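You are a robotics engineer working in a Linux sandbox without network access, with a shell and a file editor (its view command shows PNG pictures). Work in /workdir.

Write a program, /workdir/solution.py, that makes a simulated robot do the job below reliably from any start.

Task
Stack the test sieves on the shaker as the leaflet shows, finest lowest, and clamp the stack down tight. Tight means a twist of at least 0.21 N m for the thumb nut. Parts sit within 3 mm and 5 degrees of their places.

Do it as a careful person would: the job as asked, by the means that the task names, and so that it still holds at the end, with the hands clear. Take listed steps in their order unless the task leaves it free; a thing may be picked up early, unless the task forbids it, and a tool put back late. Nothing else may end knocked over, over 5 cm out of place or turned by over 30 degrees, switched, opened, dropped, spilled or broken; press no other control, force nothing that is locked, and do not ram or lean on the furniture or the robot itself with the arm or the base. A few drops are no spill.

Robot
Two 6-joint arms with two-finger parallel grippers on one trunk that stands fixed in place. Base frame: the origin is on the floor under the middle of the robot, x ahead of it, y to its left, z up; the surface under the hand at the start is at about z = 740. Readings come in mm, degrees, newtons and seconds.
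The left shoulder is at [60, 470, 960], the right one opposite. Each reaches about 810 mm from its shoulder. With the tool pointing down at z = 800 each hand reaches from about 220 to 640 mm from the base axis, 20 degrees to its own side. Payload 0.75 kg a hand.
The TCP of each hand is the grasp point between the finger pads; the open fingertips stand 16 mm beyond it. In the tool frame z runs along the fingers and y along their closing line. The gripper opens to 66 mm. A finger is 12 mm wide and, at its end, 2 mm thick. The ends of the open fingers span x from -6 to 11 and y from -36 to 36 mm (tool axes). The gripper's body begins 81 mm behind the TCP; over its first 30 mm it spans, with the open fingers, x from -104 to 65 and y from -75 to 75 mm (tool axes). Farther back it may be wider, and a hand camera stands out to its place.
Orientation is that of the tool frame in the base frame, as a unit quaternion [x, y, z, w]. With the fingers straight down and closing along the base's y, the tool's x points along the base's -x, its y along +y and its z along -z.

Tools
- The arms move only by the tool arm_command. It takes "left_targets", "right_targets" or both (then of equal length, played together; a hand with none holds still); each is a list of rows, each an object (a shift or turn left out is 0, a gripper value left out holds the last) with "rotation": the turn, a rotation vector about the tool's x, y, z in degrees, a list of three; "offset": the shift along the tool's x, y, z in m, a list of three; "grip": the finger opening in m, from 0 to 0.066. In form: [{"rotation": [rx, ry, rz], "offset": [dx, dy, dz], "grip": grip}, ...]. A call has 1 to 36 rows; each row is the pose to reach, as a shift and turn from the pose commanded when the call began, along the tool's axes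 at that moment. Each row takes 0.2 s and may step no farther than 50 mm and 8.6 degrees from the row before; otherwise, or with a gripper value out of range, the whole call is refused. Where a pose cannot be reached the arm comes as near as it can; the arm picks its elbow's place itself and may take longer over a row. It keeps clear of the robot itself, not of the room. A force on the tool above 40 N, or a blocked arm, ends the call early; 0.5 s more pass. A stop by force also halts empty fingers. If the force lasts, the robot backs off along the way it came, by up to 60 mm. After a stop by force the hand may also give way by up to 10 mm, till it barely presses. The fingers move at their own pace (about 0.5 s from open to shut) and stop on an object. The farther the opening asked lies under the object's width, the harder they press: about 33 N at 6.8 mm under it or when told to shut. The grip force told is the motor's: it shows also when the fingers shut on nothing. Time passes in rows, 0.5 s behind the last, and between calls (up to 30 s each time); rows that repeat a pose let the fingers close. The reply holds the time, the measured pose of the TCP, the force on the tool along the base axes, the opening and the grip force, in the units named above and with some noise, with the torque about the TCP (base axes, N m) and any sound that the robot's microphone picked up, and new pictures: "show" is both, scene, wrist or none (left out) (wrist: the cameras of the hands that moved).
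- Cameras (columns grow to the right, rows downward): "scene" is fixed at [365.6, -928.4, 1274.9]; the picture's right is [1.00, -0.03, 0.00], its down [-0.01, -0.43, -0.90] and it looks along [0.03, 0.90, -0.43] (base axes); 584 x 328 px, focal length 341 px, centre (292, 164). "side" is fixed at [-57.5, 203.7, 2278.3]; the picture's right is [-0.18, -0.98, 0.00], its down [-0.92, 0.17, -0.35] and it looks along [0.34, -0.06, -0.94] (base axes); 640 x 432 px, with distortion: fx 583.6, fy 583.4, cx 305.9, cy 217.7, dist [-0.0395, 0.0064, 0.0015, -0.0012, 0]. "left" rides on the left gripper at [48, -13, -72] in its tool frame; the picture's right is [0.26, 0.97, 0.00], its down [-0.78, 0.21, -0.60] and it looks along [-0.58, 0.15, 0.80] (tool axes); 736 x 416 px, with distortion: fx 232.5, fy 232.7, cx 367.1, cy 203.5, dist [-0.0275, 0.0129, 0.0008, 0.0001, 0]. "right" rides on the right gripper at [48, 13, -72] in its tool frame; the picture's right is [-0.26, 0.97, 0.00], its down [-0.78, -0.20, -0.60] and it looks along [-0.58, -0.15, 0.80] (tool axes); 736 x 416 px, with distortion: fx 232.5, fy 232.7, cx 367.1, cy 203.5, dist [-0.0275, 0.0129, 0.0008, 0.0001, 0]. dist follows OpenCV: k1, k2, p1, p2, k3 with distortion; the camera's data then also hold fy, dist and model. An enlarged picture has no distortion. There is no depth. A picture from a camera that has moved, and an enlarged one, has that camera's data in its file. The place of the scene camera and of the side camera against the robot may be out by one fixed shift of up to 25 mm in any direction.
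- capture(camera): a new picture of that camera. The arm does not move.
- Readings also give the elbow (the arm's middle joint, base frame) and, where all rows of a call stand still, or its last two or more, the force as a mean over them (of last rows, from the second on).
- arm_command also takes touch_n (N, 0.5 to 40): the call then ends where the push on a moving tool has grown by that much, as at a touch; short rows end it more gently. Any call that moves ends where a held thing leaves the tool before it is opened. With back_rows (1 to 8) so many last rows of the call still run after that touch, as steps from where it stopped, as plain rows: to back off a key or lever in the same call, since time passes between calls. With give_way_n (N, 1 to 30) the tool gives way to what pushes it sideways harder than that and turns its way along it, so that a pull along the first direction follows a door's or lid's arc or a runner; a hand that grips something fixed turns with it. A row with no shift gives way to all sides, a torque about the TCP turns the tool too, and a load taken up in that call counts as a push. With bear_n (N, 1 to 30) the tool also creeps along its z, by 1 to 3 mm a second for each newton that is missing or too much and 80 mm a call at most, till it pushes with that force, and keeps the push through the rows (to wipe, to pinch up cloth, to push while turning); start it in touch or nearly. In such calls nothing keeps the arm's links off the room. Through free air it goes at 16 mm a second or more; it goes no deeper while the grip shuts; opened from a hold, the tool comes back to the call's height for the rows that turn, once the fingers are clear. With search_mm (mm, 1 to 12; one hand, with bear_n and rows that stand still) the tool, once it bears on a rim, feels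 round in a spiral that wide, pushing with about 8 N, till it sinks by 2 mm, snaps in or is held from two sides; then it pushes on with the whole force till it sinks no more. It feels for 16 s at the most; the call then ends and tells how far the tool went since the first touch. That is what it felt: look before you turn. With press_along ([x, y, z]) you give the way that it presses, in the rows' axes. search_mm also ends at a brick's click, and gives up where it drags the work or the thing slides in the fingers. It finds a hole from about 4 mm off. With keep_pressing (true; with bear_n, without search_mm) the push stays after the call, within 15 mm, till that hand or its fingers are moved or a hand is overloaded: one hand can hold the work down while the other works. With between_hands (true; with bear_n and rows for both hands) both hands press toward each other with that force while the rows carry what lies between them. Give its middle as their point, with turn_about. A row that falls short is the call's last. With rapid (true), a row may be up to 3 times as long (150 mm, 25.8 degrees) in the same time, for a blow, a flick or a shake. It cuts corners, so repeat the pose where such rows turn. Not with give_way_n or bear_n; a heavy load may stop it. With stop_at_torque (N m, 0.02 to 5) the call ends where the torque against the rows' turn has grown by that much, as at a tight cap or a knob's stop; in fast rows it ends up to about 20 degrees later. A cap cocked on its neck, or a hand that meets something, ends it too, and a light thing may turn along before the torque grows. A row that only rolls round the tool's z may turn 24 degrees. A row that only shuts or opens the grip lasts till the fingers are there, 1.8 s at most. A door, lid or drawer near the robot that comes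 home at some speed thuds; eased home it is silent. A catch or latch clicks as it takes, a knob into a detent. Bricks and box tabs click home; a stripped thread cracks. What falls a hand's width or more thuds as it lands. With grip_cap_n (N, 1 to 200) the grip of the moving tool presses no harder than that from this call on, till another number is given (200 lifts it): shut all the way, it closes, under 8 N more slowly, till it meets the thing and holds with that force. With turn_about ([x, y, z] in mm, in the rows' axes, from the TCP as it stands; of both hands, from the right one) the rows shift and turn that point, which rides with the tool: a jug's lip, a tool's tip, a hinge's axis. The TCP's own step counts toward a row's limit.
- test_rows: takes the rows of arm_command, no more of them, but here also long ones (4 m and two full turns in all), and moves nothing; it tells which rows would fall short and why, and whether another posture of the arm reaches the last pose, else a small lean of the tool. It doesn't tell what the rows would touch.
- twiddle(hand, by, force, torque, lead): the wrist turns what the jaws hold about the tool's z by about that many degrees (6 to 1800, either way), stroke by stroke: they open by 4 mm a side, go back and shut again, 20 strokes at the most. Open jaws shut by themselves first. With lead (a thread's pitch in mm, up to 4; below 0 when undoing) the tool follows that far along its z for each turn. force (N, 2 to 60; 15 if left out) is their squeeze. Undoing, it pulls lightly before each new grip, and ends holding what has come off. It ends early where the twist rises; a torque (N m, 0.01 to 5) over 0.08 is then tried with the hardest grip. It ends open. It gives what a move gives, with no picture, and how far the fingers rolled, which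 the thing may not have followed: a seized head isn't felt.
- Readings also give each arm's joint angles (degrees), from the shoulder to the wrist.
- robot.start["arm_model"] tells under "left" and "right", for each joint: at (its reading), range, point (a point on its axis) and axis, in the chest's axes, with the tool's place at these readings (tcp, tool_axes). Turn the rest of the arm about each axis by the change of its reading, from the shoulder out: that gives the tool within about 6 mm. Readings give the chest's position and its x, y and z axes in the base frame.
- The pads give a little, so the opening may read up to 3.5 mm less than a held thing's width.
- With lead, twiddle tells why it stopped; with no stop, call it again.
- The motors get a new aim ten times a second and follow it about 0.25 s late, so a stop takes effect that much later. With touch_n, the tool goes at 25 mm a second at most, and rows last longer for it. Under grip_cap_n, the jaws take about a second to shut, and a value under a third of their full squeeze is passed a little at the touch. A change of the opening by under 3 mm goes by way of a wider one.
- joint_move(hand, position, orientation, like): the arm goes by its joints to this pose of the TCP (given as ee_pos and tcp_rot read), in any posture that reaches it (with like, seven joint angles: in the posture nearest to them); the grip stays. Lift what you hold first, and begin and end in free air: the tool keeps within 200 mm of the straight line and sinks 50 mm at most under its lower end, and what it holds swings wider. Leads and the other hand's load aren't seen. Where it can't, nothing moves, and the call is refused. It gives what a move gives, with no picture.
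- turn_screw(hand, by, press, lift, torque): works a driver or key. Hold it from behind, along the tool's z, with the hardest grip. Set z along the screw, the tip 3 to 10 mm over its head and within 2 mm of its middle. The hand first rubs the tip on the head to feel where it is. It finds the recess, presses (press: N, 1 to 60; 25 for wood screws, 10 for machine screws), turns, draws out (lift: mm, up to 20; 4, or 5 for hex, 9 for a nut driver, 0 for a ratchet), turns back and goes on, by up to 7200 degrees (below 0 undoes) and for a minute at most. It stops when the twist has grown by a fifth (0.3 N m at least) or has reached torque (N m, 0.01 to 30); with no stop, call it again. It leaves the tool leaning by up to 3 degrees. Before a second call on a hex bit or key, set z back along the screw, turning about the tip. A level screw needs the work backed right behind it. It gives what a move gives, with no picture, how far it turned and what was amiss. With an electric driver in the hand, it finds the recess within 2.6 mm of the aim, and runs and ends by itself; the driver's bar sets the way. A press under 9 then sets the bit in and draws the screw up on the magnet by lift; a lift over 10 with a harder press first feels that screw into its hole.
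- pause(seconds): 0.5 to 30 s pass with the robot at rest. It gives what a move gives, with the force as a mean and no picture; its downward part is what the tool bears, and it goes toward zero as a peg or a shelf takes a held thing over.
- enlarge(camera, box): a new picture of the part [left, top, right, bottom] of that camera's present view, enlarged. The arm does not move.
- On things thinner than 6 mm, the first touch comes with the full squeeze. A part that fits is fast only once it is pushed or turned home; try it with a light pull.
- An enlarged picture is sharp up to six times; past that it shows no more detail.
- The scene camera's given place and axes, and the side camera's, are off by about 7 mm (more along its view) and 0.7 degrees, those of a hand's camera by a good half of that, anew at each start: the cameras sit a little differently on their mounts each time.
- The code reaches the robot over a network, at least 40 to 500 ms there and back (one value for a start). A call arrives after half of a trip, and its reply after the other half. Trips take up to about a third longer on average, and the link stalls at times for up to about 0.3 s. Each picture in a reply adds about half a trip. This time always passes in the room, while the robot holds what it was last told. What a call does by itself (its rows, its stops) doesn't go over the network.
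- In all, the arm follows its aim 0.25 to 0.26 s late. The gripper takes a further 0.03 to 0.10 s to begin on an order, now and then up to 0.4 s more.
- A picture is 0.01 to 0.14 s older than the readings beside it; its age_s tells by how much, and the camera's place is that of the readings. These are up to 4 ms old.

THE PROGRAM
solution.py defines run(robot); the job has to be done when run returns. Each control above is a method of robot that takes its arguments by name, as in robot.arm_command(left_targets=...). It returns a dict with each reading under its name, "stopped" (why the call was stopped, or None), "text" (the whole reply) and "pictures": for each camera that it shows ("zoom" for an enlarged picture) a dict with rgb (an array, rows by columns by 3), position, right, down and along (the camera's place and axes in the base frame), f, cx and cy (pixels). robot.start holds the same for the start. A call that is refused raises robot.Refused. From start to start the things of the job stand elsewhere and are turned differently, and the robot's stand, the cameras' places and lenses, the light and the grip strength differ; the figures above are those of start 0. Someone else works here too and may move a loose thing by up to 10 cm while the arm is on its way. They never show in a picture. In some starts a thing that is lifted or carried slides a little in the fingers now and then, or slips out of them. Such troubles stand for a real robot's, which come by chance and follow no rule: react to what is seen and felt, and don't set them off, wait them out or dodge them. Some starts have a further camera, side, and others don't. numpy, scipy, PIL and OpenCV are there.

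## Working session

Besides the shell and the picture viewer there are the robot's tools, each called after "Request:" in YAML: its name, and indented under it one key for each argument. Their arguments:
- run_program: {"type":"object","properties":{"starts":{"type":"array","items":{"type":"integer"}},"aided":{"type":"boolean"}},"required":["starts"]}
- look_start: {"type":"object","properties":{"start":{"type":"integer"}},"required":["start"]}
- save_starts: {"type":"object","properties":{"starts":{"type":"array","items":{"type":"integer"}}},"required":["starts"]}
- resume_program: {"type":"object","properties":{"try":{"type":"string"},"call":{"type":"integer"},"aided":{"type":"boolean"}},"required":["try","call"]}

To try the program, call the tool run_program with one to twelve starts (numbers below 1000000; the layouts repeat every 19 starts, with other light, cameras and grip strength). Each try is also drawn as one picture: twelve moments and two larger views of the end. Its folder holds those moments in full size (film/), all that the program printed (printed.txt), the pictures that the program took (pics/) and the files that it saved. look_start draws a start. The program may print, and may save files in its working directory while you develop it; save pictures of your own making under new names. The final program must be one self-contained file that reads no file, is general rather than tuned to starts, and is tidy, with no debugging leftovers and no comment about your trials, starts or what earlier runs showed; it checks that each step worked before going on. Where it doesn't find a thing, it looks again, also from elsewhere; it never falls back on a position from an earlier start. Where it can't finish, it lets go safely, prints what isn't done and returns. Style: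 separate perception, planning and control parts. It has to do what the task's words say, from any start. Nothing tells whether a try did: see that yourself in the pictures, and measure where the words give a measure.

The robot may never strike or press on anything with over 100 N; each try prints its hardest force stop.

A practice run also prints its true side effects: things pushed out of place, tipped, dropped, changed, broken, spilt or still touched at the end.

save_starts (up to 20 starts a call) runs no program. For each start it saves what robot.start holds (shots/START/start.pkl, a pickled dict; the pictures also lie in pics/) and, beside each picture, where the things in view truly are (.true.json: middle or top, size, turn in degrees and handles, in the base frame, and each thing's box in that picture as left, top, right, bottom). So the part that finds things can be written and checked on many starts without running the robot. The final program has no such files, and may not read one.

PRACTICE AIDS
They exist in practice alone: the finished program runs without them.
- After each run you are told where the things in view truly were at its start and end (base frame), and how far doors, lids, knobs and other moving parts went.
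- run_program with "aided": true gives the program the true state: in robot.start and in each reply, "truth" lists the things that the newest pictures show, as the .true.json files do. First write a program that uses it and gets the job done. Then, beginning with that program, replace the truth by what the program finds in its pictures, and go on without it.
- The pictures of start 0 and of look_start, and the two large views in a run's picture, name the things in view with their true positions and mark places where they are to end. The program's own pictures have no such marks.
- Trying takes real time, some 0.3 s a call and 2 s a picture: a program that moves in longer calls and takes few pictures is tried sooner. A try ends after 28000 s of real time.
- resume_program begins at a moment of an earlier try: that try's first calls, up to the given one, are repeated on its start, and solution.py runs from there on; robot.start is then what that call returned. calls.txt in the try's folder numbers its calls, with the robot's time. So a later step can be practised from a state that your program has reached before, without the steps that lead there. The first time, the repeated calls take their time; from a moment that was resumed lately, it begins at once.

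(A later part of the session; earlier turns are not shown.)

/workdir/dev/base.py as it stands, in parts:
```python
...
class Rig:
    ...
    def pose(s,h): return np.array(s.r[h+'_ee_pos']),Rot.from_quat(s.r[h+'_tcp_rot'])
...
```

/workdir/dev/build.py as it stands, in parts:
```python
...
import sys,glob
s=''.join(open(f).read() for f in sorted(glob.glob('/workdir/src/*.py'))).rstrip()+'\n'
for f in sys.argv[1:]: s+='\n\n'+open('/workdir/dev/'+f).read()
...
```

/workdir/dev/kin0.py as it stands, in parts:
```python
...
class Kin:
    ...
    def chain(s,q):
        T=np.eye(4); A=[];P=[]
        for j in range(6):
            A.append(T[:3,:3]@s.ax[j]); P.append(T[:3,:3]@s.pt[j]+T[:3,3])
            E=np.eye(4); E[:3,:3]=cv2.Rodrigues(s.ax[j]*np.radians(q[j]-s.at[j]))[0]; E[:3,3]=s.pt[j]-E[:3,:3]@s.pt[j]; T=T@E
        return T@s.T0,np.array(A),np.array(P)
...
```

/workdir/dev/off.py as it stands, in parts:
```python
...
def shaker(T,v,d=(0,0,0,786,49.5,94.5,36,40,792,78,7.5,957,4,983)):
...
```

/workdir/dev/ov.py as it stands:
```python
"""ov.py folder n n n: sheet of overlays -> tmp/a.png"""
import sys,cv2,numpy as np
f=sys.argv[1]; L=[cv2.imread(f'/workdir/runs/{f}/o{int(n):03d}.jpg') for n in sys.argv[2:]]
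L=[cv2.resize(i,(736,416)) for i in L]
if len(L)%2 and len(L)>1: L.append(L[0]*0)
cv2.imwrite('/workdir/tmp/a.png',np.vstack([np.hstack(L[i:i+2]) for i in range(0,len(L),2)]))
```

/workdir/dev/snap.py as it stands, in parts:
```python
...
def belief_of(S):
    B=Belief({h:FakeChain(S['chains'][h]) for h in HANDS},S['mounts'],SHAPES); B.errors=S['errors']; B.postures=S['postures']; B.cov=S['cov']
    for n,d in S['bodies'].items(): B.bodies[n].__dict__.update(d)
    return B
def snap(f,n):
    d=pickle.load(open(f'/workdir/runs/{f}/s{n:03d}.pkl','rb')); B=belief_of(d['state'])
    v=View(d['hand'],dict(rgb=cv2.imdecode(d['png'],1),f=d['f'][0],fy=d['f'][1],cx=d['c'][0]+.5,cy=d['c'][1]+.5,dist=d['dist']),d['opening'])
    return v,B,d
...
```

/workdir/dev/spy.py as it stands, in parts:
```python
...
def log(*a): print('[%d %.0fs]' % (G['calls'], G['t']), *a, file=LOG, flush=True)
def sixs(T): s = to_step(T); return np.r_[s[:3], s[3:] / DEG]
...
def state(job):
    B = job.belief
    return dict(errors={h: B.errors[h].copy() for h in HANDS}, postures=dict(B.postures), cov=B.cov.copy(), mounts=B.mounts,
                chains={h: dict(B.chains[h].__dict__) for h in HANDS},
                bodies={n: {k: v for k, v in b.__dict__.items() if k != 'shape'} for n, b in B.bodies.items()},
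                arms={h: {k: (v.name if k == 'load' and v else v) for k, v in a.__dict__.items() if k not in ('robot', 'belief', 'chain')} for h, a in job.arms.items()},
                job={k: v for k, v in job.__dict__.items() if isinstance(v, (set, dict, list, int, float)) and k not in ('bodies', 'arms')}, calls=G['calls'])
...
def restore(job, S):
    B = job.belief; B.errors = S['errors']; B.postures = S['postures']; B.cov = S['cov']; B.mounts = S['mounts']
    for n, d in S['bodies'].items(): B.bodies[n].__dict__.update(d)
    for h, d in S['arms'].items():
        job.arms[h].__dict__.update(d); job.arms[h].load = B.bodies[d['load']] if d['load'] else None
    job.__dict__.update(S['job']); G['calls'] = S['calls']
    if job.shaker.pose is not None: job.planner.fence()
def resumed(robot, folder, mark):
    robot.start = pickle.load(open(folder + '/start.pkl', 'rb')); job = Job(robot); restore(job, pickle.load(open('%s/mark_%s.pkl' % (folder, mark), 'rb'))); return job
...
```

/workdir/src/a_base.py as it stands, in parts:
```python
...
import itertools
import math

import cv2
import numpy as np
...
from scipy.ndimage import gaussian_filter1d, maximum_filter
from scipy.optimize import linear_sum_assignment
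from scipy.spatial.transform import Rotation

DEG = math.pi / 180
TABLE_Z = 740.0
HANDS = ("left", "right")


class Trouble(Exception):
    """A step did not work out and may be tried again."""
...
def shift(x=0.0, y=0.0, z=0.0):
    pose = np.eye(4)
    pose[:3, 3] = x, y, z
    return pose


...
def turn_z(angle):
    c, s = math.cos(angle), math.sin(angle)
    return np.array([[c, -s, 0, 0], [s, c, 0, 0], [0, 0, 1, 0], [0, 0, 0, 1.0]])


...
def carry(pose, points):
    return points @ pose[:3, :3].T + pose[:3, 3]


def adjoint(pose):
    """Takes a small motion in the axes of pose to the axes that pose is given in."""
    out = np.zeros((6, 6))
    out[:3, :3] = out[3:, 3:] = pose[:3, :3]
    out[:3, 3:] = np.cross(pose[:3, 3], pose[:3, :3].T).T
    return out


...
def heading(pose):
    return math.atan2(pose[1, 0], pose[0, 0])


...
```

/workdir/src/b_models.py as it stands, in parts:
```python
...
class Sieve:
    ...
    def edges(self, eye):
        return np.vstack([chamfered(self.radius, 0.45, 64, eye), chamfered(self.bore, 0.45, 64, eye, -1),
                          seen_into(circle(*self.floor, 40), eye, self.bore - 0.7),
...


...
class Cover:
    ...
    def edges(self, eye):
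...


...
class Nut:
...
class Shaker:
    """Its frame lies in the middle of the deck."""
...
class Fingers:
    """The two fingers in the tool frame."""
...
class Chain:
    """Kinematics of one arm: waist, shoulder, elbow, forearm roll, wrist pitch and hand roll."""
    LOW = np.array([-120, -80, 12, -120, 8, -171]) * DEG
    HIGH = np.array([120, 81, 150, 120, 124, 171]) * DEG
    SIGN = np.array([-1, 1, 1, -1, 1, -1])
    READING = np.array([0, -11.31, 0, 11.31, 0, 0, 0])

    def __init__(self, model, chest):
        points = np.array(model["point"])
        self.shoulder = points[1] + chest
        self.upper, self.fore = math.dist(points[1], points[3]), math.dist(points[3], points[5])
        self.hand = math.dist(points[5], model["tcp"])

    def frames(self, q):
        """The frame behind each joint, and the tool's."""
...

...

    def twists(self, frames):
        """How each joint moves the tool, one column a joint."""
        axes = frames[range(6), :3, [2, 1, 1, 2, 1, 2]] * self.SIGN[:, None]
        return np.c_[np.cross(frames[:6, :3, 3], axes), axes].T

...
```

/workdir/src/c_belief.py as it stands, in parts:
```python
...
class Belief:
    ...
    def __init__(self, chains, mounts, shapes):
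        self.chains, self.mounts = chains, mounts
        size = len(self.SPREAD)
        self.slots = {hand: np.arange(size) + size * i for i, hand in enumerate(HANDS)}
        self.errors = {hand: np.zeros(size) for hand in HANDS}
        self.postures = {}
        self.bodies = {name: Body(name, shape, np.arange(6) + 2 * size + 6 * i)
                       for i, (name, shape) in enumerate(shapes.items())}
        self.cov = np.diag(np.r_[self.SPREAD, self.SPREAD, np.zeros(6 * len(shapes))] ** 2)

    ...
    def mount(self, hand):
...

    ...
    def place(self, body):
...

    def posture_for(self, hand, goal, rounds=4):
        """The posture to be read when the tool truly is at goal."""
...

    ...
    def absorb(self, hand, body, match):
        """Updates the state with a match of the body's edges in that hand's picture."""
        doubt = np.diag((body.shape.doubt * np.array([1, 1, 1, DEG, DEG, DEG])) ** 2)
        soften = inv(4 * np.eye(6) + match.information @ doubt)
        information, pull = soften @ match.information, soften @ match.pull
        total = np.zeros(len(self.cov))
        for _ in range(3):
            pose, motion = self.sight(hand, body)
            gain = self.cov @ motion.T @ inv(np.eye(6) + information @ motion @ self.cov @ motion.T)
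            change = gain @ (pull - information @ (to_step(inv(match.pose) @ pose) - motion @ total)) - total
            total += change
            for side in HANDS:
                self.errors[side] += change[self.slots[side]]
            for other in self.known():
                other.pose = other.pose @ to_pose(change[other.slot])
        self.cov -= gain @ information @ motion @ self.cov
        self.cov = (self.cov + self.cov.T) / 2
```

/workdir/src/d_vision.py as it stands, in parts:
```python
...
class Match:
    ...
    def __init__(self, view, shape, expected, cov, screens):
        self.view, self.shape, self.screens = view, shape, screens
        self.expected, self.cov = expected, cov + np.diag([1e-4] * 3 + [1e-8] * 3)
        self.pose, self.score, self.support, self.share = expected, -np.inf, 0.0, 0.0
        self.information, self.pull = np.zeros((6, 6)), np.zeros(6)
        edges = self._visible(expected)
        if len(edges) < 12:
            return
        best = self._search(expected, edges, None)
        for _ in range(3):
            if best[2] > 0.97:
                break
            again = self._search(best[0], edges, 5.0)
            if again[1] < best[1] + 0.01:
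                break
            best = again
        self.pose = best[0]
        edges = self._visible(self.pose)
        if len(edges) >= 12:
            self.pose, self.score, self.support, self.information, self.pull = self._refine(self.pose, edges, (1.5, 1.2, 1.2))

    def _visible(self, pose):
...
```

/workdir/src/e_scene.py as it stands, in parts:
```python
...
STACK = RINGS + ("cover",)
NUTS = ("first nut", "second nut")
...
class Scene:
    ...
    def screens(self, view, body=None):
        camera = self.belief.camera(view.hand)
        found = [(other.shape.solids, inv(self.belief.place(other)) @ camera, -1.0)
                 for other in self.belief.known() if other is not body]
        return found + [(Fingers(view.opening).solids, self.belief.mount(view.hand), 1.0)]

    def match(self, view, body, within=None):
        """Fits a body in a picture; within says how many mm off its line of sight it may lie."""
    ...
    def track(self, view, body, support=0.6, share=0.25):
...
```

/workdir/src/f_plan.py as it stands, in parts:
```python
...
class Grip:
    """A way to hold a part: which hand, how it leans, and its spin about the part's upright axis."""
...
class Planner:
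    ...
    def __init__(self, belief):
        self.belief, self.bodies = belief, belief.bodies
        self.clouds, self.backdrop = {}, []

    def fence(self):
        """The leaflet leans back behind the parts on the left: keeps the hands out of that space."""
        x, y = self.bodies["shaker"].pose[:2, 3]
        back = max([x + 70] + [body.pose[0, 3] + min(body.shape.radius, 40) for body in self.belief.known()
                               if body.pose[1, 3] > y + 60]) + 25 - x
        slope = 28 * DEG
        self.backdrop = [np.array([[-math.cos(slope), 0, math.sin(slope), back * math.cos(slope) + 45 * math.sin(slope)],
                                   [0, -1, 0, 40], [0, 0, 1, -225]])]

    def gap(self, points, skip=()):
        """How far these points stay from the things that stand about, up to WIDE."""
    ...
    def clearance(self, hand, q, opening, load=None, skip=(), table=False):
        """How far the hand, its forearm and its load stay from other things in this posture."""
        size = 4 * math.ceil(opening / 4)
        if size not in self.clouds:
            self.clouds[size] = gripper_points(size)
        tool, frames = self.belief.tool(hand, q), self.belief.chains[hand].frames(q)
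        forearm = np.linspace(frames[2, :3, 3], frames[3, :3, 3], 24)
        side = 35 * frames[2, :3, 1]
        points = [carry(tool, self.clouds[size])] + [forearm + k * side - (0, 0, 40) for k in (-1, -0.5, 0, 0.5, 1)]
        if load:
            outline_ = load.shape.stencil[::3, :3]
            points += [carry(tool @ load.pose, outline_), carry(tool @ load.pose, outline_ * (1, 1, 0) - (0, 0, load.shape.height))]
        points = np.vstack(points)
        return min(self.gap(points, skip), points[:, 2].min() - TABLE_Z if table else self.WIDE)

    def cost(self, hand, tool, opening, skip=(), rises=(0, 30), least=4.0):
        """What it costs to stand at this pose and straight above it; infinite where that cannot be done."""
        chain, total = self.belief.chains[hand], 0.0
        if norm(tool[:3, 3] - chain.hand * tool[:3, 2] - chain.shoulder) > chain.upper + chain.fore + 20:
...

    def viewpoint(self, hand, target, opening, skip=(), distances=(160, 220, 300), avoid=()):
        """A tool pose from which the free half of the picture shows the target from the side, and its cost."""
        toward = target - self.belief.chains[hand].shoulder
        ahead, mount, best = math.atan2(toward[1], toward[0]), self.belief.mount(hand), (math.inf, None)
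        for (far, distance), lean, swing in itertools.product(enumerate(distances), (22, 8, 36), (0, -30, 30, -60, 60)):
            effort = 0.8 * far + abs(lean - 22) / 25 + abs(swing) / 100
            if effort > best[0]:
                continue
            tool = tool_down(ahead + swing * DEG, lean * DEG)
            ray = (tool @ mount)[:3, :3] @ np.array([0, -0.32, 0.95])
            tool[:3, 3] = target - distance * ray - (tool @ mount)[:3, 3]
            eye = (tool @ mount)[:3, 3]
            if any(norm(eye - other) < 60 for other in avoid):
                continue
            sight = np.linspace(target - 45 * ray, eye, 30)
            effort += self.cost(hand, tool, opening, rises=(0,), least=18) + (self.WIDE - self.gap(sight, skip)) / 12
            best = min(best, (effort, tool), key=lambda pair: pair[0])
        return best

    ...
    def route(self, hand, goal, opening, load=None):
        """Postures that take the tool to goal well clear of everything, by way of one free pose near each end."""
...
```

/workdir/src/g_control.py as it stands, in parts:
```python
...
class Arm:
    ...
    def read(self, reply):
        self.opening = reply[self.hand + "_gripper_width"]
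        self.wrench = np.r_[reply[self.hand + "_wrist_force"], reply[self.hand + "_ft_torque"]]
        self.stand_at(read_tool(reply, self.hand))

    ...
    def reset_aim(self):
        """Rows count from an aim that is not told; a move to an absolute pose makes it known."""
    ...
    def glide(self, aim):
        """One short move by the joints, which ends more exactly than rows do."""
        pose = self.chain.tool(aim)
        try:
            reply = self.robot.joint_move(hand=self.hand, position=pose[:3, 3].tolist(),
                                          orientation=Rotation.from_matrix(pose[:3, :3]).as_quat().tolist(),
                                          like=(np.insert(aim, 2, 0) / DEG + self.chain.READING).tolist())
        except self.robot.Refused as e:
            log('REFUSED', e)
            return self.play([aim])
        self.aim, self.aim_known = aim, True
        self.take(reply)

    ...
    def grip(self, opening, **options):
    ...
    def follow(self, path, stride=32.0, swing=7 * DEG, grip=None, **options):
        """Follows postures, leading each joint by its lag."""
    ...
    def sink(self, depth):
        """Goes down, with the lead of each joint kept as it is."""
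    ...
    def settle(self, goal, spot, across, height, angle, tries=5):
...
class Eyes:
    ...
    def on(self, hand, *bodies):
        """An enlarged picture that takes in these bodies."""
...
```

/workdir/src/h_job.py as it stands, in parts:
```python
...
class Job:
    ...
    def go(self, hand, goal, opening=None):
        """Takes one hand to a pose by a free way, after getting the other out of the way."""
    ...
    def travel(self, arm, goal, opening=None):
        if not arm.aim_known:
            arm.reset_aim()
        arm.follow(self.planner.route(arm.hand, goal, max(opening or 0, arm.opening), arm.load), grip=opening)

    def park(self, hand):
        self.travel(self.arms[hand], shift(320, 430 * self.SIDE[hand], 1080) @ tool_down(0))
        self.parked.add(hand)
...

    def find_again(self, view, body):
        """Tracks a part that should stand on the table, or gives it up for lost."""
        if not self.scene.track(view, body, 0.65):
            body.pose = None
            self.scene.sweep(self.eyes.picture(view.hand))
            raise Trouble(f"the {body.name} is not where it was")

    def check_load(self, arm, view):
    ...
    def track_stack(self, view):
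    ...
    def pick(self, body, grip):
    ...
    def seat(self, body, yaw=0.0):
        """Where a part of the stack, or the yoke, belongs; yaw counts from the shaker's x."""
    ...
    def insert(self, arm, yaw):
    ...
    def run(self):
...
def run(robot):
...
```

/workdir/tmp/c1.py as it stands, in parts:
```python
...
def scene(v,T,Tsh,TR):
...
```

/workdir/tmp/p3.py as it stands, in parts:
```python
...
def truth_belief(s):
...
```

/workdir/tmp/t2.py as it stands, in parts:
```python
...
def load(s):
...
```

```bash
cd /workdir; python - <<'E'
def sub(p,a,b,n=1):
    p='/workdir/src/'+p; s=open(p).read(); assert a in s,(p,a); open(p,'w').write(s.replace(a,b))
sub('g_control.py','''like=(np.insert(aim, 2, 0) / DEG + self.chain.READING).tolist())''','''like=self.angles)''')
sub('g_control.py','''        self.opening = reply[self.hand + "_gripper_width"]
''','''        self.opening, self.angles = reply[self.hand + "_gripper_width"], list(reply[self.hand + "_joint angles"])
''')
sub('b_models.py','''    READING = np.array([0, -11.31, 0, 11.31, 0, 0, 0])
''','')
sub('c_belief.py','''        doubt = np.diag((body.shape.doubt * np.array([1, 1, 1, DEG, DEG, DEG])) ** 2)
        soften = inv(4 * np.eye(6) + match.information @ doubt)''','''        doubt = adjoint(shift(*match.middle)) * body.shape.doubt * [1, 1, 1, DEG, DEG, DEG]
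        soften = inv(4 * np.eye(6) + match.information @ doubt @ doubt.T)''')
sub('d_vision.py','''        if len(edges) >= 12:
            self.pose, self.score''','''        if len(edges) >= 12:
            self.middle = edges[:, :3].mean(0)
            self.pose, self.score''')
sub('f_plan.py','''        self.clouds, self.backdrop = {}, []
''','''        self.clouds, self.backdrop, self.busy = {}, [], None
''')
sub('f_plan.py','''        points = np.vstack(points)
        return min(self.gap(points, skip), points[:, 2].min() - TABLE_Z if table else self.WIDE)
''','''        points = np.vstack(points)
        gaps = [self.gap(points, skip), points[:, 2].min() - TABLE_Z if table else self.WIDE]
        if self.busy == OTHER[hand]:
            gaps.append(cdist(points, self.belief.chains[self.busy].bones(self.belief.postures[self.busy])).min() - 90)
        return min(gaps)
''')
sub('b_models.py','''    def twists(self, frames):''','''    def bones(self, q):
        """Points along the forearm and the hand."""
        elbow, wrist, tool = self.frames(q)[[2, 3, 6], :3, 3]
        return np.r_[np.linspace(elbow, wrist, 7), np.linspace(wrist, tool, 5)[1:]]

    def twists(self, frames):''')
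sub('a_base.py','''HANDS = ("left", "right")
''','''HANDS = ("left", "right")
OTHER = {"left": "right", "right": "left"}
''')
sub('a_base.py','''from scipy.optimize import linear_sum_assignment
''','''from scipy.spatial.distance import cdist
''')
sub('f_plan.py','''    def viewpoint(self''','''    def sweeps(self, nut, pose):
        """Ways to turn a nut at pose: runs of grips that follow each other clockwise, with their costs, best first."""
        found, spins = [], np.arange(150, -151, -10) * DEG
        for hand, lean in itertools.product(HANDS, nut.shape.leans):
            grips = [Grip(hand, nut.shape, 0, lean * DEG, spin) for spin in spins]
            costs = [self.cost(hand, grip.tool(pose), nut.shape.opening, (nut,), (0, -12), 2) for grip in grips]
            runs = [(np.mean(costs[a:b]) + max(costs[a:b]) / 2 + 30 / (b - a - 1) + (lean / 32) ** 2, grips[a:b])
                    for a, b in itertools.combinations(range(len(spins) + 1), 2) if 5 < b - a < 20]
            found.append(min(runs, key=lambda run: run[0]))
        return sorted((run for run in found if run[0] < math.inf), key=lambda run: run[0])

    def viewpoint(self''')
E
grep -n linear_sum src/*.py
cat > tmp/p8.py <<'E'
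import sys,time; sys.path.insert(0,'/workdir/tmp')
from p3 import *
class J(Job):
    def __init__(s,B): s.belief=B; s.bodies=B.bodies; s.shaker=B.bodies['shaker']
seen=set()
for s in range(19):
    B=truth_belief(s); P=Planner(B); P.fence(); j=J(B); k=tuple(j.shaker.pose[:2,3])
    if k in seen: continue
    seen.add(k)
    for n in STACK+('yoke',): B.bodies[n].pose=j.seat(B.bodies[n],90*DEG if n=='yoke' else 0)
    for side in (1,-1):
        t=time.time(); pose=j.shaker.pose@shift(0,side*78,216); R=P.sweeps(B.bodies[NUTS[0]],pose)
        print(k,side,'%.1fs'%(time.time()-t),[(round(c,1),g[0].hand[0],round(g[0].lean/DEG),round(g[0].spin/DEG),round(g[-1].spin/DEG)) for c,g in R[:4]])
E
OMP_NUM_THREADS=1 python tmp/p8.py | sed 's/np.float64//g'
```

```text
((490.0), (90.0)) 1 0.4s [((2.8), 'l', 0, 80, -100), ((2.9), 'l', 8, 70, -110), ((3.2), 'l', 16, 60, -120), ((3.6), 'l', 24, 60, -120)]
((490.0), (90.0)) -1 0.2s [((6.1), 'l', 42, 0, -100), ((6.2), 'l', 36, 0, -90), ((6.4), 'l', 47, 10, -100), ((6.7), 'r', 47, 100, 0)]
((490.0), (40.0)) 1 0.3s [((3.8), 'l', 16, 20, -110), ((4.0), 'l', 24, 30, -110), ((4.3), 'l', 30, 30, -120), ((4.5), 'l', 8, 10, -100)]
((490.0), (40.0)) -1 0.2s [((5.5), 'r', 36, 100, -10), ((5.6), 'r', 30, 90, 0), ((5.8), 'r', 42, 100, -10), ((6.1), 'r', 47, 110, -10)]
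((490.0), (190.0)) 1 0.5s [((2.7), 'l', 0, 90, -90), ((2.9), 'l', 8, 90, -90), ((3.2), 'l', 16, 90, -90), ((3.6), 'l', 24, 90, -90)]
((490.0), (190.0)) -1 0.3s [((4.0), 'l', 16, 20, -110), ((4.0), 'l', 24, 30, -110), ((4.4), 'l', 30, 30, -110), ((4.7), 'l', 36, 30, -120)]
((490.0), (140.0)) 1 0.4s [((2.7), 'l', 0, 80, -100), ((2.9), 'l', 8, 90, -90), ((3.2), 'l', 16, 80, -100), ((3.6), 'l', 24, 80, -100)]
((490.0), (140.0)) -1 0.2s [((4.9), 'l', 30, 10, -100), ((5.1), 'l', 36, 20, -110), ((5.2), 'l', 24, 10, -100), ((5.4), 'l', 42, 20, -110)]
((590.0), (140.0)) 1 0.2s [((4.8), 'l', 30, 30, -90), ((5.0), 'l', 24, 30, -80), ((5.1), 'l', 36, 40, -90), ((5.5), 'l', 42, 40, -90)]
((590.0), (140.0)) -1 0.1s [((7.7), 'l', 47, 0, -80), ((8.3), 'l', 42, -10, -70)]
((540.0), (40.0)) 1 0.2s [((5.1), 'l', 30, 20, -90), ((5.2), 'l', 36, 20, -100), ((5.3), 'l', 24, 10, -90), ((5.6), 'l', 42, 30, -100)]
((540.0), (40.0)) -1 0.1s [((6.7), 'r', 42, 90, 0), ((6.9), 'r', 47, 90, 0), ((7.1), 'r', 36, 80, 10), ((9.8), 'r', 30, 70, 20)]
((540.0), (190.0)) 1 0.4s [((2.7), 'l', 0, 90, -90), ((2.9), 'l', 8, 80, -100), ((3.2), 'l', 16, 80, -100), ((3.6), 'l', 24, 70, -110)]
((540.0), (190.0)) -1 0.2s [((5.2), 'l', 36, 20, -100), ((5.2), 'l', 30, 10, -90), ((5.6), 'l', 24, 10, -80), ((5.6), 'l', 42, 20, -100)]
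((540.0), (90.0)) 1 0.3s [((4.2), 'l', 24, 30, -100), ((4.3), 'l', 16, 20, -90), ((4.5), 'l', 30, 40, -100), ((4.7), 'l', 36, 40, -110)]
((540.0), (90.0)) -1 0.1s [((7.6), 'l', 42, -10, -80), ((7.7), 'l', 47, 0, -90), ((8.3), 'r', 47, 80, 10), ((9.4), 'l', 36, -20, -70)]
```

```bash
cd /workdir; python - <<'E'
def sub(p,a,b,n=1):
    p='/workdir/src/'+p; s=open(p).read(); assert a in s,(p,a); open(p,'w').write(s.replace(a,b))
sub('c_belief.py','''        self.postures = {}
''','''        self.postures, self.openings = {}, {}
''')
sub('g_control.py','''        self.wrench = np.r_''','''        self.belief.openings[self.hand] = self.opening
        self.wrench = np.r_''')
sub('e_scene.py','''        return found + [(Fingers(view.opening).solids, self.belief.mount(view.hand), 1.0)]''',
'''        return found + [(Fingers(opening).solids, inv(self.belief.tool(hand)) @ camera, 1.0)
                        for hand, opening in self.belief.openings.items()]''')
sub('h_job.py','''            arm.reset_aim()
        arm.follow(self.planner.route(arm.hand, goal, max(opening or 0, arm.opening), arm.load), grip=opening)
''','''            arm.reset_aim()
        with self.planner.minding(OTHER[arm.hand]):
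            path = self.planner.route(arm.hand, goal, max(opening or 0, arm.opening), arm.load)
        arm.follow(path, grip=opening)
''')
sub('h_job.py','''    def find_again(self''','''    def watcher(self, arm):
        """Brings the other hand to where it sees this one's load from the side, and returns it."""
        other = self.arms[OTHER[arm.hand]]
        with self.planner.minding(arm.hand):
            _, tool = self.planner.viewpoint(other.hand, self.belief.place(arm.load)[:3, 3], 4, distances=(300, 370, 440))
        if tool is None:
            raise Trouble(f"no view of the {arm.load.name} from the side")
        self.parked.discard(other.hand)
        self.travel(other, tool, 4)
        return other

    def find_again(self''')
sub('f_plan.py','''    def fence(self):''','''    @contextmanager
    def minding(self, hand):
        """Plans made inside keep clear of this arm, where it is now."""
        self.busy = hand
        try:
            yield
        finally:
            self.busy = None

    def fence(self):''')
sub('a_base.py','''import math
''','''import math
from contextlib import contextmanager
''')
s=open('/workdir/dev/spy.py').read()
s=s.replace("postures=dict(B.postures), cov","postures=dict(B.postures), openings=dict(B.openings), cov").replace("B.postures = S['postures']; B.cov","B.postures = S['postures']; B.openings = S.get('openings', B.openings); B.cov")
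open('/workdir/dev/spy.py','w').write(s)
s=open('/workdir/dev/snap.py').read()
s=s.replace("B.cov=S['cov']","B.cov=S['cov']; B.openings=S.get('openings',{h:S['arms'][h]['opening'] for h in HANDS})")
open('/workdir/dev/snap.py','w').write(s)
E
cat > dev/n2.py <<'E'
def tz(arm): return arm.wrench[3:] @ arm.tool()[:3, 2]
def main(robot):
    job = resumed(robot, '/workdir/runs/021_start2', 'end'); P = job.planner; B = job.belief
    body = job.bodies[NUTS[0]]
    def stud(rise): return job.shaker.pose @ shift(0, -Shaker.span, Shaker.tip + Nut.height + rise)
    cost, sweep = P.sweeps(body, stud(0))[0]; log('sweep', sweep[0].hand, sweep[0].lean / DEG, sweep[0].spin / DEG, sweep[-1].spin / DEG)
    move = P.move(body, stud(0), [(cost, sweep[0])]); arm = job.arms[move.grip.hand]
    yaw = heading(body.pose) + move.turn - heading(job.shaker.pose)
    job.pick(body, move.grip)
    def goal(rise): return stud(rise) @ turn_z(yaw)
    job.go(arm.hand, goal(18) @ inv(body.pose))
    other = job.watcher(arm)
    def look():
        view = job.eyes.on(arm.hand, body); job.check_load(arm, view); job.track_stack(view)
        view = job.eyes.on(other.hand, body); job.track_stack(view); job.scene.track(view, body); log('at', sixs(inv(goal(0)) @ B.place(body)))
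    spot = carry(body.pose, np.array([0, 0, -18.]))
    look()
    for k in range(2):
        arm.settle(goal(3) @ inv(body.pose), spot, 0.45, 1.5, 1.0 * DEG); look()
    pickle.dump(state(job), open('mark_hover.pkl', 'wb')); log('HOVER')
    for k in range(3):
        arm.sink(3); look()
    pickle.dump(state(job), open('mark_down.pkl', 'wb')); log('DOWN')
    start = B.tool(arm.hand, arm.plan); axis = stud(0)
    for a in range(1, 5):
        arm.follow([B.posture_for(arm.hand, axis @ turn_z(-(a - 1 + k / 4) * 32 * DEG) @ inv(axis) @ start) for k in range(1, 5)]); log('turn', arm.wrench, tz(arm)); look()
    pickle.dump(state(job), open('mark_turned.pkl', 'wb')); log('TURNED')
    for k in range(3):
        arm.sink(-4); look()
E
python dev/build.py spy.py n2.py
```

```text
1720 lines
```

Request:
resume_program:
  try: "021_start2"
  call: 291

```text
start 2: the program ran to its end; ended at 535 s after 65 calls; force stops 0; side effects: sieve nut0 is still touched; picture: runs/023_start2/film.png
truly, at the start (base frame, mm): catch pan middle [529.0, 547.0, 752.0], turned -15.0 degrees; test sieve middle [345.0, 2.0, 752.0], turned -102.0 degrees; test sieve middle [447.0, 427.0, 752.0], turned 150.0 degrees; test sieve middle [556.0, -125.0, 752.0], turned -99.0 degrees; test sieve middle [589.0, 408.0, 752.0], turned 153.0 degrees; test sieve middle [352.0, -109.0, 752.0], turned -99.0 degrees; test sieve middle [405.0, 563.0, 752.0], turned 121.0 degrees; test sieve middle [463.0, -1.0, 752.0], turned 2.0 degrees; sieve cover middle [578.0, 681.0, 753.0], turned 101.0 degrees; clamp yoke middle [413.0, -275.0, 747.0], turned 69.0 degrees; thumb nut middle [315.0, 209.0, 749.0], turned 157.0 degrees; thumb nut middle [307.0, 304.0, 749.0], turned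 69.0 degrees
truly, at the end (base frame, mm): catch pan middle [490.0, 189.0, 798.0], turned -106.0 degrees; test sieve middle [490.0, 189.0, 816.0], turned -89.0 degrees; test sieve middle [490.0, 190.0, 834.0], turned 90.0 degrees; test sieve middle [491.0, 190.0, 852.0], turned -97.0 degrees; test sieve middle [490.0, 191.0, 870.0], turned 92.0 degrees; test sieve middle [491.0, 191.0, 887.0], turned -88.0 degrees; test sieve middle [491.0, 191.0, 905.0], turned 86.0 degrees; test sieve middle [491.0, 191.0, 923.0], turned 94.0 degrees; sieve cover middle [491.0, 191.0, 943.0], turned 41.0 degrees; clamp yoke middle [491.0, 190.0, 965.0], turned 90.0 degrees; thumb nut middle [491.0, 110.0, 998.0], turned 42.0 degrees; thumb nut middle [307.0, 304.0, 749.0], turned 69.0 degrees
```

```bash
cd /workdir; cut -c1-160 runs/023_start2/log.txt | grep -v -E "track (cover|black)"
```

```text
[291 0s] sweep left 24.0 29.999999999999996 -110.0
[291 0s] MOVE first nut  left twist 0 lean 24 spin 15 turn 15 cost 4.9 None 0.1s
[291 0s]  pick first nut left
[293 465s]   look 1 left [181.   0. 583. 227.]
[293 465s]     track first nut OK sup 1.00 sh 1.00 sc 0.76 [-2.48 -1.    1.18 -0.23  0.2  -0.06]
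[295 468s]   dock [ -1.57  -0.08 -27.52   0.25   0.18   0.05] -> [-0.52  0.75 -0.27  0.01  0.04 -0.18]
[296 468s]   look 2 left [158.  20. 600. 270.]
[296 468s]     track first nut OK sup 1.00 sh 1.00 sc 0.78 [-0.69 -0.54 -0.    0.01 -0.07 -0.1 ]
[297 470s]   sink 17.4 [ 0.07 -1.23  0.13 -0.23  0.2  -0.11] F [ 0.7  -0.6   3.8   0.09  0.06  0.  ] w 50.5
[300 472s]   look 3 left [154.  49. 596. 299.]
[300 472s]     track first nut OK sup 0.96 sh 0.77 sc 0.82 [-0.45 -0.76 -0.37  0.29 -0.13  0.01]
[303 481s]   look 4 left [153.  48. 595. 297.]
[303 481s]     track first nut OK sup 1.00 sh 0.75 sc 0.84 [ 0.05  0.01 -0.1   0.06 -0.04  0.  ]
[303 481s]     track shaker OK sup 0.87 sh 0.14 sc 0.70 [-1.52 -0.08 -0.23 -0.07  0.13  0.14]
[303 481s]     track yoke OK sup 0.93 sh 0.75 sc 0.71 [ 0.46 -0.4  -0.2  -0.02 -0.06  0.17]
[304 481s]   look 5 right [303.  87. 430. 159.]
[304 481s]     track shaker OK sup 0.90 sh 0.11 sc 0.69 [ 0.64  0.23  0.24 -0.02 -0.1   0.02]
[304 481s]     track yoke OK sup 0.94 sh 0.82 sc 0.68 [ 0.2  -0.31  0.49  0.15 -0.23  0.05]
[304 481s]     track first nut FAIL sup 0.58 sh 0.69 sc 0.45 [-0.54 -0.69  0.86  0.13  0.05  0.  ]
[304 481s] at [-0.01 -1.53 17.45  0.2   0.05 -0.1 ]
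[306 485s]   dock [ -0.38   1.42 -14.45  -0.18  -0.1    0.1 ] -> [ 1.7   0.99  0.49  0.13 -0.23  0.3 ]
[308 487s]   dock [ 1.7   0.99  0.49  0.13 -0.23  0.3 ] -> [ 0.9   0.44  0.65  0.33 -0.08  0.31]
[310 490s]   dock [ 0.9   0.44  0.65  0.33 -0.08  0.31] -> [-0.63 -0.07 -0.3   0.04 -0.29  0.32]
[312 492s]   dock [-0.63 -0.07 -0.3   0.04 -0.29  0.32] -> [-0.26 -0.31  0.99  0.07 -0.04  0.37]
[313 492s]   look 6 left [153.  47. 595. 297.]
[313 492s]     track first nut OK sup 0.99 sh 0.75 sc 0.78 [-0.13 -0.04  0.05  0.01  0.1  -0.  ]
[313 492s]     track shaker OK sup 0.98 sh 0.15 sc 0.78 [-0.71 -0.01 -0.   -0.05  0.04  0.07]
[313 492s]     track yoke OK sup 0.95 sh 0.54 sc 0.72 [ 0.11 -0.25 -0.07 -0.03 -0.06  0.05]
[314 492s]   look 7 right [303.  78. 428. 149.]
[314 492s]     track shaker OK sup 0.97 sh 0.11 sc 0.75 [-0.14  0.42 -0.17  0.02  0.02 -0.02]
[314 492s]     track yoke OK sup 0.91 sh 0.54 sc 0.61 [ 0.16 -0.35  0.1   0.01 -0.04 -0.06]
[314 492s]     track first nut OK sup 0.62 sh 0.65 sc 0.40 [-0.15 -0.42  0.55  0.3  -0.07  0.03]
[314 492s] at [ 0.33 -0.58  2.11  0.16  0.   -0.36]
[316 496s]   dock [-0.46  0.42  0.89 -0.15 -0.04  0.36] -> [-0.2  -0.41 -1.1  -0.05 -0.05  0.32]
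[318 498s]   dock [-0.2  -0.41 -1.1  -0.05 -0.05  0.32] -> [ 0.22  0.63 -0.49  0.11 -0.25  0.33]
[320 500s]   dock [ 0.22  0.63 -0.49  0.11 -0.25  0.33] -> [ 1.1   0.16  0.41  0.07 -0.04  0.18]
[322 502s]   dock [ 1.1   0.16  0.41  0.07 -0.04  0.18] -> [-0.56 -0.89  0.22  0.22 -0.12  0.2 ]
[324 505s]   dock [-0.56 -0.89  0.22  0.22 -0.12  0.2 ] -> [-0.21  0.18  0.42  0.03  0.05  0.29]
[325 505s]   look 8 left [153.  47. 595. 297.]
[325 505s]     track first nut OK sup 0.97 sh 0.75 sc 0.77 [-0.1  -0.    0.02 -0.13  0.2  -0.01]
[325 505s]     track shaker OK sup 0.98 sh 0.16 sc 0.76 [-0.48  0.02  0.04 -0.06  0.01  0.04]
[325 505s]     track yoke OK sup 0.96 sh 0.53 sc 0.73 [ 0.14 -0.16 -0.13 -0.04 -0.05  0.02]
[326 505s]   look 9 right [302.  77. 427. 148.]
[326 505s]     track shaker OK sup 0.94 sh 0.12 sc 0.75 [ 0.01  0.3  -0.14  0.02 -0.   -0.04]
[326 505s]     track yoke OK sup 0.94 sh 0.54 sc 0.63 [ 0.07 -0.24  0.06  0.   -0.05 -0.05]
[326 505s]     track first nut OK sup 0.67 sh 0.61 sc 0.43 [-0.15 -0.36  0.42  0.2  -0.04  0.02]
[326 505s] at [-0.01 -0.64  2.06  0.22  0.25 -0.27]
[326 505s] HOVER
[327 507s]   sink 3.0 [ 0.42 -0.28 -3.03 -0.07  0.09 -0.26] F [ 3.2  -4.9   6.7   0.06  0.24 -0.05] w 30.9
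[328 507s]   look 10 left [153.  47. 595. 297.]
[328 507s]     track first nut OK sup 0.97 sh 0.75 sc 0.77 [-0.1   0.03  0.02 -0.13  0.12 -0.01]
[328 507s]     track shaker OK sup 1.00 sh 0.16 sc 0.77 [-0.14 -0.08  0.04 -0.02  0.01  0.04]
[328 507s]     track yoke OK sup 0.97 sh 0.53 sc 0.72 [ 0.04 -0.13 -0.07 -0.03 -0.05  0.02]
[329 507s]   look 11 right [301.  77. 426. 147.]
[329 507s]     track shaker OK sup 0.94 sh 0.12 sc 0.77 [ 0.19  0.09 -0.1  -0.   -0.03 -0.05]
[329 507s]     track yoke OK sup 0.99 sh 0.53 sc 0.62 [-0.02 -0.23  0.06  0.02 -0.06 -0.04]
[329 507s]     track first nut OK sup 0.65 sh 0.60 sc 0.37 [ 0.04 -0.31  0.24  0.33 -0.04  0.03]
[329 507s] at [-0.04 -0.68  2.08  0.24  0.28 -0.15]
[330 510s]   sink 3.0 [-0.04 -0.27 -2.89 -0.04  0.3  -0.12] F [ 5.9  -8.9  11.8   0.07  0.3  -0.03] w 30.9
[331 510s]   look 12 left [153.  47. 595. 297.]
[331 510s]     track first nut OK sup 0.97 sh 0.76 sc 0.78 [-0.    0.02  0.05 -0.28  1.26 -0.01]
[331 510s]     track shaker OK sup 0.93 sh 0.16 sc 0.73 [-0.24 -0.02  0.01 -0.02  0.03  0.04]
[331 510s]     track yoke OK sup 0.94 sh 0.53 sc 0.71 [ 0.04 -0.05 -0.07 -0.04 -0.03  0.02]
[332 510s]   look 13 right [301.  77. 426. 147.]
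[332 510s]     track shaker OK sup 0.97 sh 0.12 sc 0.76 [ 0.13  0.07 -0.07 -0.   -0.02 -0.04]
[332 510s]     track yoke OK sup 0.94 sh 0.53 sc 0.62 [ 0.   -0.21  0.05  0.01 -0.05 -0.04]
[332 510s]     track first nut OK sup 0.68 sh 0.60 sc 0.43 [ 0.11 -0.28  0.23  0.25 -0.01  0.03]
[332 510s] at [ 0.41 -0.76  2.02 -0.04  1.02 -0.06]
[333 512s]   sink 3.0 [-0.36  0.01 -2.83  0.08  0.29 -0.11] F [ 6.   -7.8  13.2   0.13  0.33 -0.05] w 30.9
[334 512s]   look 14 left [153.  47. 595. 297.]
[334 512s]     track first nut OK sup 0.97 sh 0.76 sc 0.79 [ 0.01  0.03  0.03 -0.25  1.46 -0.02]
[334 512s]     track shaker OK sup 0.96 sh 0.16 sc 0.73 [-0.28  0.01  0.02 -0.01  0.03  0.06]
[334 512s]     track yoke OK sup 0.95 sh 0.53 sc 0.74 [ 0.05 -0.02 -0.07 -0.04 -0.02  0.02]
[335 512s]   look 15 right [301.  77. 425. 147.]
[335 512s]     track shaker OK sup 1.00 sh 0.12 sc 0.76 [-0.06  0.19 -0.07  0.01  0.   -0.  ]
[335 512s]     track yoke OK sup 0.90 sh 0.52 sc 0.62 [ 0.11 -0.16 -0.05 -0.   -0.03 -0.01]
[335 512s]     track first nut OK sup 0.67 sh 0.58 sc 0.44 [ 0.04 -0.21  0.23  0.27 -0.1   0.01]
[335 512s] at [ 0.94 -0.94  1.94 -0.33  1.94 -0.12]
[335 512s] DOWN
[336 516s] turn [  8.7  -10.3    4.5    0.1    0.03   0.12] -0.06827805407282504
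[337 516s]   look 16 left [153.  47. 595. 297.]
[337 516s]     track first nut OK sup 0.97 sh 0.77 sc 0.79 [-0.05  0.01 -0.01 -0.14  0.39 -0.01]
[337 516s]     track shaker OK sup 0.87 sh 0.11 sc 0.72 [-0.06 -0.12 -0.05 -0.04  0.01  0.02]
[337 516s]     track yoke OK sup 0.93 sh 0.60 sc 0.68 [-0.32  0.1   0.23 -0.05 -0.03  0.03]
[338 516s]   look 17 right [300.  77. 425. 147.]
[338 516s]     track shaker OK sup 0.85 sh 0.14 sc 0.62 [-0.15  0.23 -0.05  0.02  0.    0.02]
[338 516s]     track yoke OK sup 0.79 sh 0.85 sc 0.56 [ 0.29 -0.18 -0.26  0.02 -0.02  0.03]
[338 516s]     track first nut OK sup 0.90 sh 0.29 sc 0.55 [ 0.92 -0.01 -0.65  0.17 -0.16  0.1 ]
[338 516s] at [  1.85  -1.82   1.09  -0.1    1.94 -32.26]
[339 519s] turn [ 9.4  -9.7   3.1   0.12  0.08  0.1 ] -0.06870368841189523
[340 519s]   look 18 left [153.  47. 595. 297.]
[340 519s]     track first nut OK sup 0.97 sh 0.75 sc 0.80 [-0.27  0.03  0.09 -0.16  0.14 -0.01]
[340 519s]     track shaker OK sup 1.00 sh 0.07 sc 0.72 [ 0.17 -0.47 -0.08 -0.06 -0.01  0.  ]
[340 519s]     track yoke OK sup 0.99 sh 0.44 sc 0.77 [-0.36 -0.37 -0.54 -0.07  0.08  0.07]
[341 519s]   look 19 right [300.  77. 424. 147.]
[341 519s]     track shaker OK sup 0.86 sh 0.13 sc 0.63 [-0.11  0.19 -0.04  0.01 -0.    0.01]
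[341 519s]     track yoke OK sup 0.83 sh 0.64 sc 0.53 [ 0.25 -0.16 -0.17 -0.01 -0.02  0.02]
[341 519s]     track first nut FAIL sup 0.96 sh 0.24 sc 0.75 [ 1.87  0.35 -1.06  0.33 -0.46  0.05]
[341 519s] at [  1.82  -1.92   1.32   0.72   1.75 -63.88]
[342 523s] turn [-9.1   6.5  -0.5  -0.02  0.    0.12] -0.11212142593840886
[343 523s]   look 20 left [153.  47. 595. 297.]
[343 523s]     track first nut OK sup 0.96 sh 0.76 sc 0.79 [-0.24 -0.09  0.12  0.12  0.23 -0.  ]
[343 523s]     track shaker OK sup 0.86 sh 0.05 sc 0.69 [-0.15 -0.09 -0.01 -0.01  0.01 -0.  ]
[343 523s]     track yoke OK sup 1.00 sh 0.32 sc 0.74 [-0.72 -0.36 -0.85  0.02  0.15  0.14]
[344 523s]   look 21 right [299.  77. 424. 147.]
[344 523s]     track shaker OK sup 1.00 sh 0.10 sc 0.79 [ 0.09  0.05 -0.04 -0.   -0.02 -0.03]
[344 523s]     track yoke OK sup 0.93 sh 0.56 sc 0.59 [ 0.06 -0.15 -0.03 -0.02 -0.03 -0.01]
[344 523s]     track first nut OK sup 0.96 sh 0.50 sc 0.68 [ 2.6   0.77 -1.33  0.69 -0.15  0.  ]
[344 523s] at [  1.92  -5.48   0.12   1.81   0.67 -96.2 ]
[345 526s] turn [-11.9    7.8    0.1    0.     0.     0.14] -0.12708434178646758
[346 526s]   look 22 left [154.  48. 595. 297.]
[346 526s]     track first nut OK sup 1.00 sh 0.75 sc 0.83 [-0.62 -0.25  0.36 -0.34  0.4   0.01]
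[346 526s]     track shaker FAIL sup 0.00 sh 0.02 sc -inf [-0. -0.  0. -0.  0.  0.]
[346 526s]     track yoke OK sup 0.95 sh 0.28 sc 0.84 [-1.03  0.38 -0.24  0.03  0.08  0.18]
[347 526s]   look 23 right [299.  75. 424. 146.]
[347 526s]     track shaker OK sup 0.92 sh 0.14 sc 0.68 [-0.08  0.17 -0.03  0.01 -0.01  0.  ]
[347 526s]     track yoke OK sup 0.96 sh 0.71 sc 0.64 [ 0.23 -0.14 -0.15 -0.03 -0.03  0.07]
[347 526s]     track first nut OK sup 0.93 sh 0.69 sc 0.65 [ 1.17  0.15 -0.55  0.5   0.6  -0.02]
[347 526s] at [  -1.03   -4.75    0.04    3.14    0.06 -128.16]
[347 526s] TURNED
[348 529s]   sink -4.0 [ 1.52 -0.61  4.39 -0.29 -0.34  0.22] F [-13.2    7.5   -3.8   -0.12  -0.02   0.03] w 30.9
[349 529s]   look 24 left [154.  47. 595. 297.]
[349 529s]     track first nut OK sup 1.00 sh 0.75 sc 0.84 [-0.63 -0.27  0.45 -0.34 -0.01  0.02]
[349 529s]     track shaker FAIL sup 0.00 sh 0.02 sc -inf [-0. -0.  0. -0. -0.  0.]
[349 529s]     track yoke OK sup 1.00 sh 0.28 sc 0.78 [-0.41  0.18 -0.45  0.04  0.07  0.07]
[350 529s]   look 25 right [299.  75. 424. 146.]
[350 529s]     track shaker OK sup 0.89 sh 0.14 sc 0.60 [-0.18  0.19 -0.    0.01 -0.01  0.04]
[350 529s]     track yoke OK sup 0.92 sh 0.70 sc 0.62 [ 0.32 -0.18 -0.11 -0.03 -0.    0.05]
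[350 529s]     track first nut OK sup 0.94 sh 0.68 sc 0.67 [ 0.3  -0.12  0.25  0.34  0.57 -0.02]
[350 529s] at [  -1.28   -3.92    0.05    3.23    0.57 -128.44]
[351 532s]   sink -4.0 [ 0.32 -1.35  3.21 -0.34 -0.21  0.13] F [-14.2    8.2   -6.4   -0.09  -0.06  -0.05] w 30.9
[352 532s]   look 26 left [154.  47. 595. 297.]
[352 532s]     track first nut OK sup 1.00 sh 0.76 sc 0.84 [-0.53 -0.26  0.36 -0.41 -0.02  0.02]
[352 532s]     track shaker FAIL sup 0.00 sh 0.02 sc -inf [-0.  0. -0.  0.  0.  0.]
[352 532s]     track yoke OK sup 0.88 sh 0.28 sc 0.74 [-0.11  0.1  -0.36  0.02  0.03  0.08]
[353 532s]   look 27 right [299.  76. 424. 147.]
[353 532s]     track shaker OK sup 0.87 sh 0.14 sc 0.63 [-0.11  0.18 -0.02  0.01 -0.01  0.01]
[353 532s]     track yoke OK sup 0.94 sh 0.73 sc 0.63 [ 0.32 -0.17 -0.19 -0.02  0.    0.06]
[353 532s]     track first nut OK sup 0.94 sh 0.68 sc 0.64 [ 0.64  0.   -0.16  0.36  0.39 -0.02]
[353 532s] at [  -0.5    -3.02    1.09    3.42    1.09 -128.68]
[354 534s]   sink -4.0 [ 1.02 -0.66  0.53 -0.07 -0.07  0.14] F [-13.5    8.1   -6.2   -0.1   -0.04  -0.06] w 30.9
[355 534s]   look 28 left [154.  47. 595. 297.]
[355 534s]     track first nut OK sup 1.00 sh 0.76 sc 0.85 [-0.54 -0.24  0.39 -0.39 -0.02  0.01]
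[355 534s]     track shaker FAIL sup 0.00 sh 0.02 sc -inf [ 0. -0.  0. -0. -0.  0.]
[355 534s]     track yoke OK sup 0.96 sh 0.30 sc 0.77 [-0.39  0.14 -0.28  0.02  0.08  0.06]
[356 534s]   look 29 right [300.  78. 425. 149.]
[356 534s]     track shaker OK sup 0.92 sh 0.13 sc 0.66 [-0.01  0.09 -0.02  0.   -0.02 -0.  ]
[356 534s]     track yoke OK sup 0.96 sh 0.78 sc 0.63 [ 0.27 -0.15 -0.1   0.   -0.03  0.03]
[356 534s]     track first nut OK sup 0.86 sh 0.69 sc 0.60 [ 0.59  0.21 -0.    0.32  0.49 -0.01]
[356 534s] at [  -0.36   -2.24    4.84    3.56    1.22 -128.81]
[356 534s] END cpu 7
```

```bash
cd /workdir; python dev/ov.py 023_start2 8 9 14 15 23 29
```

```text
(no output)
```

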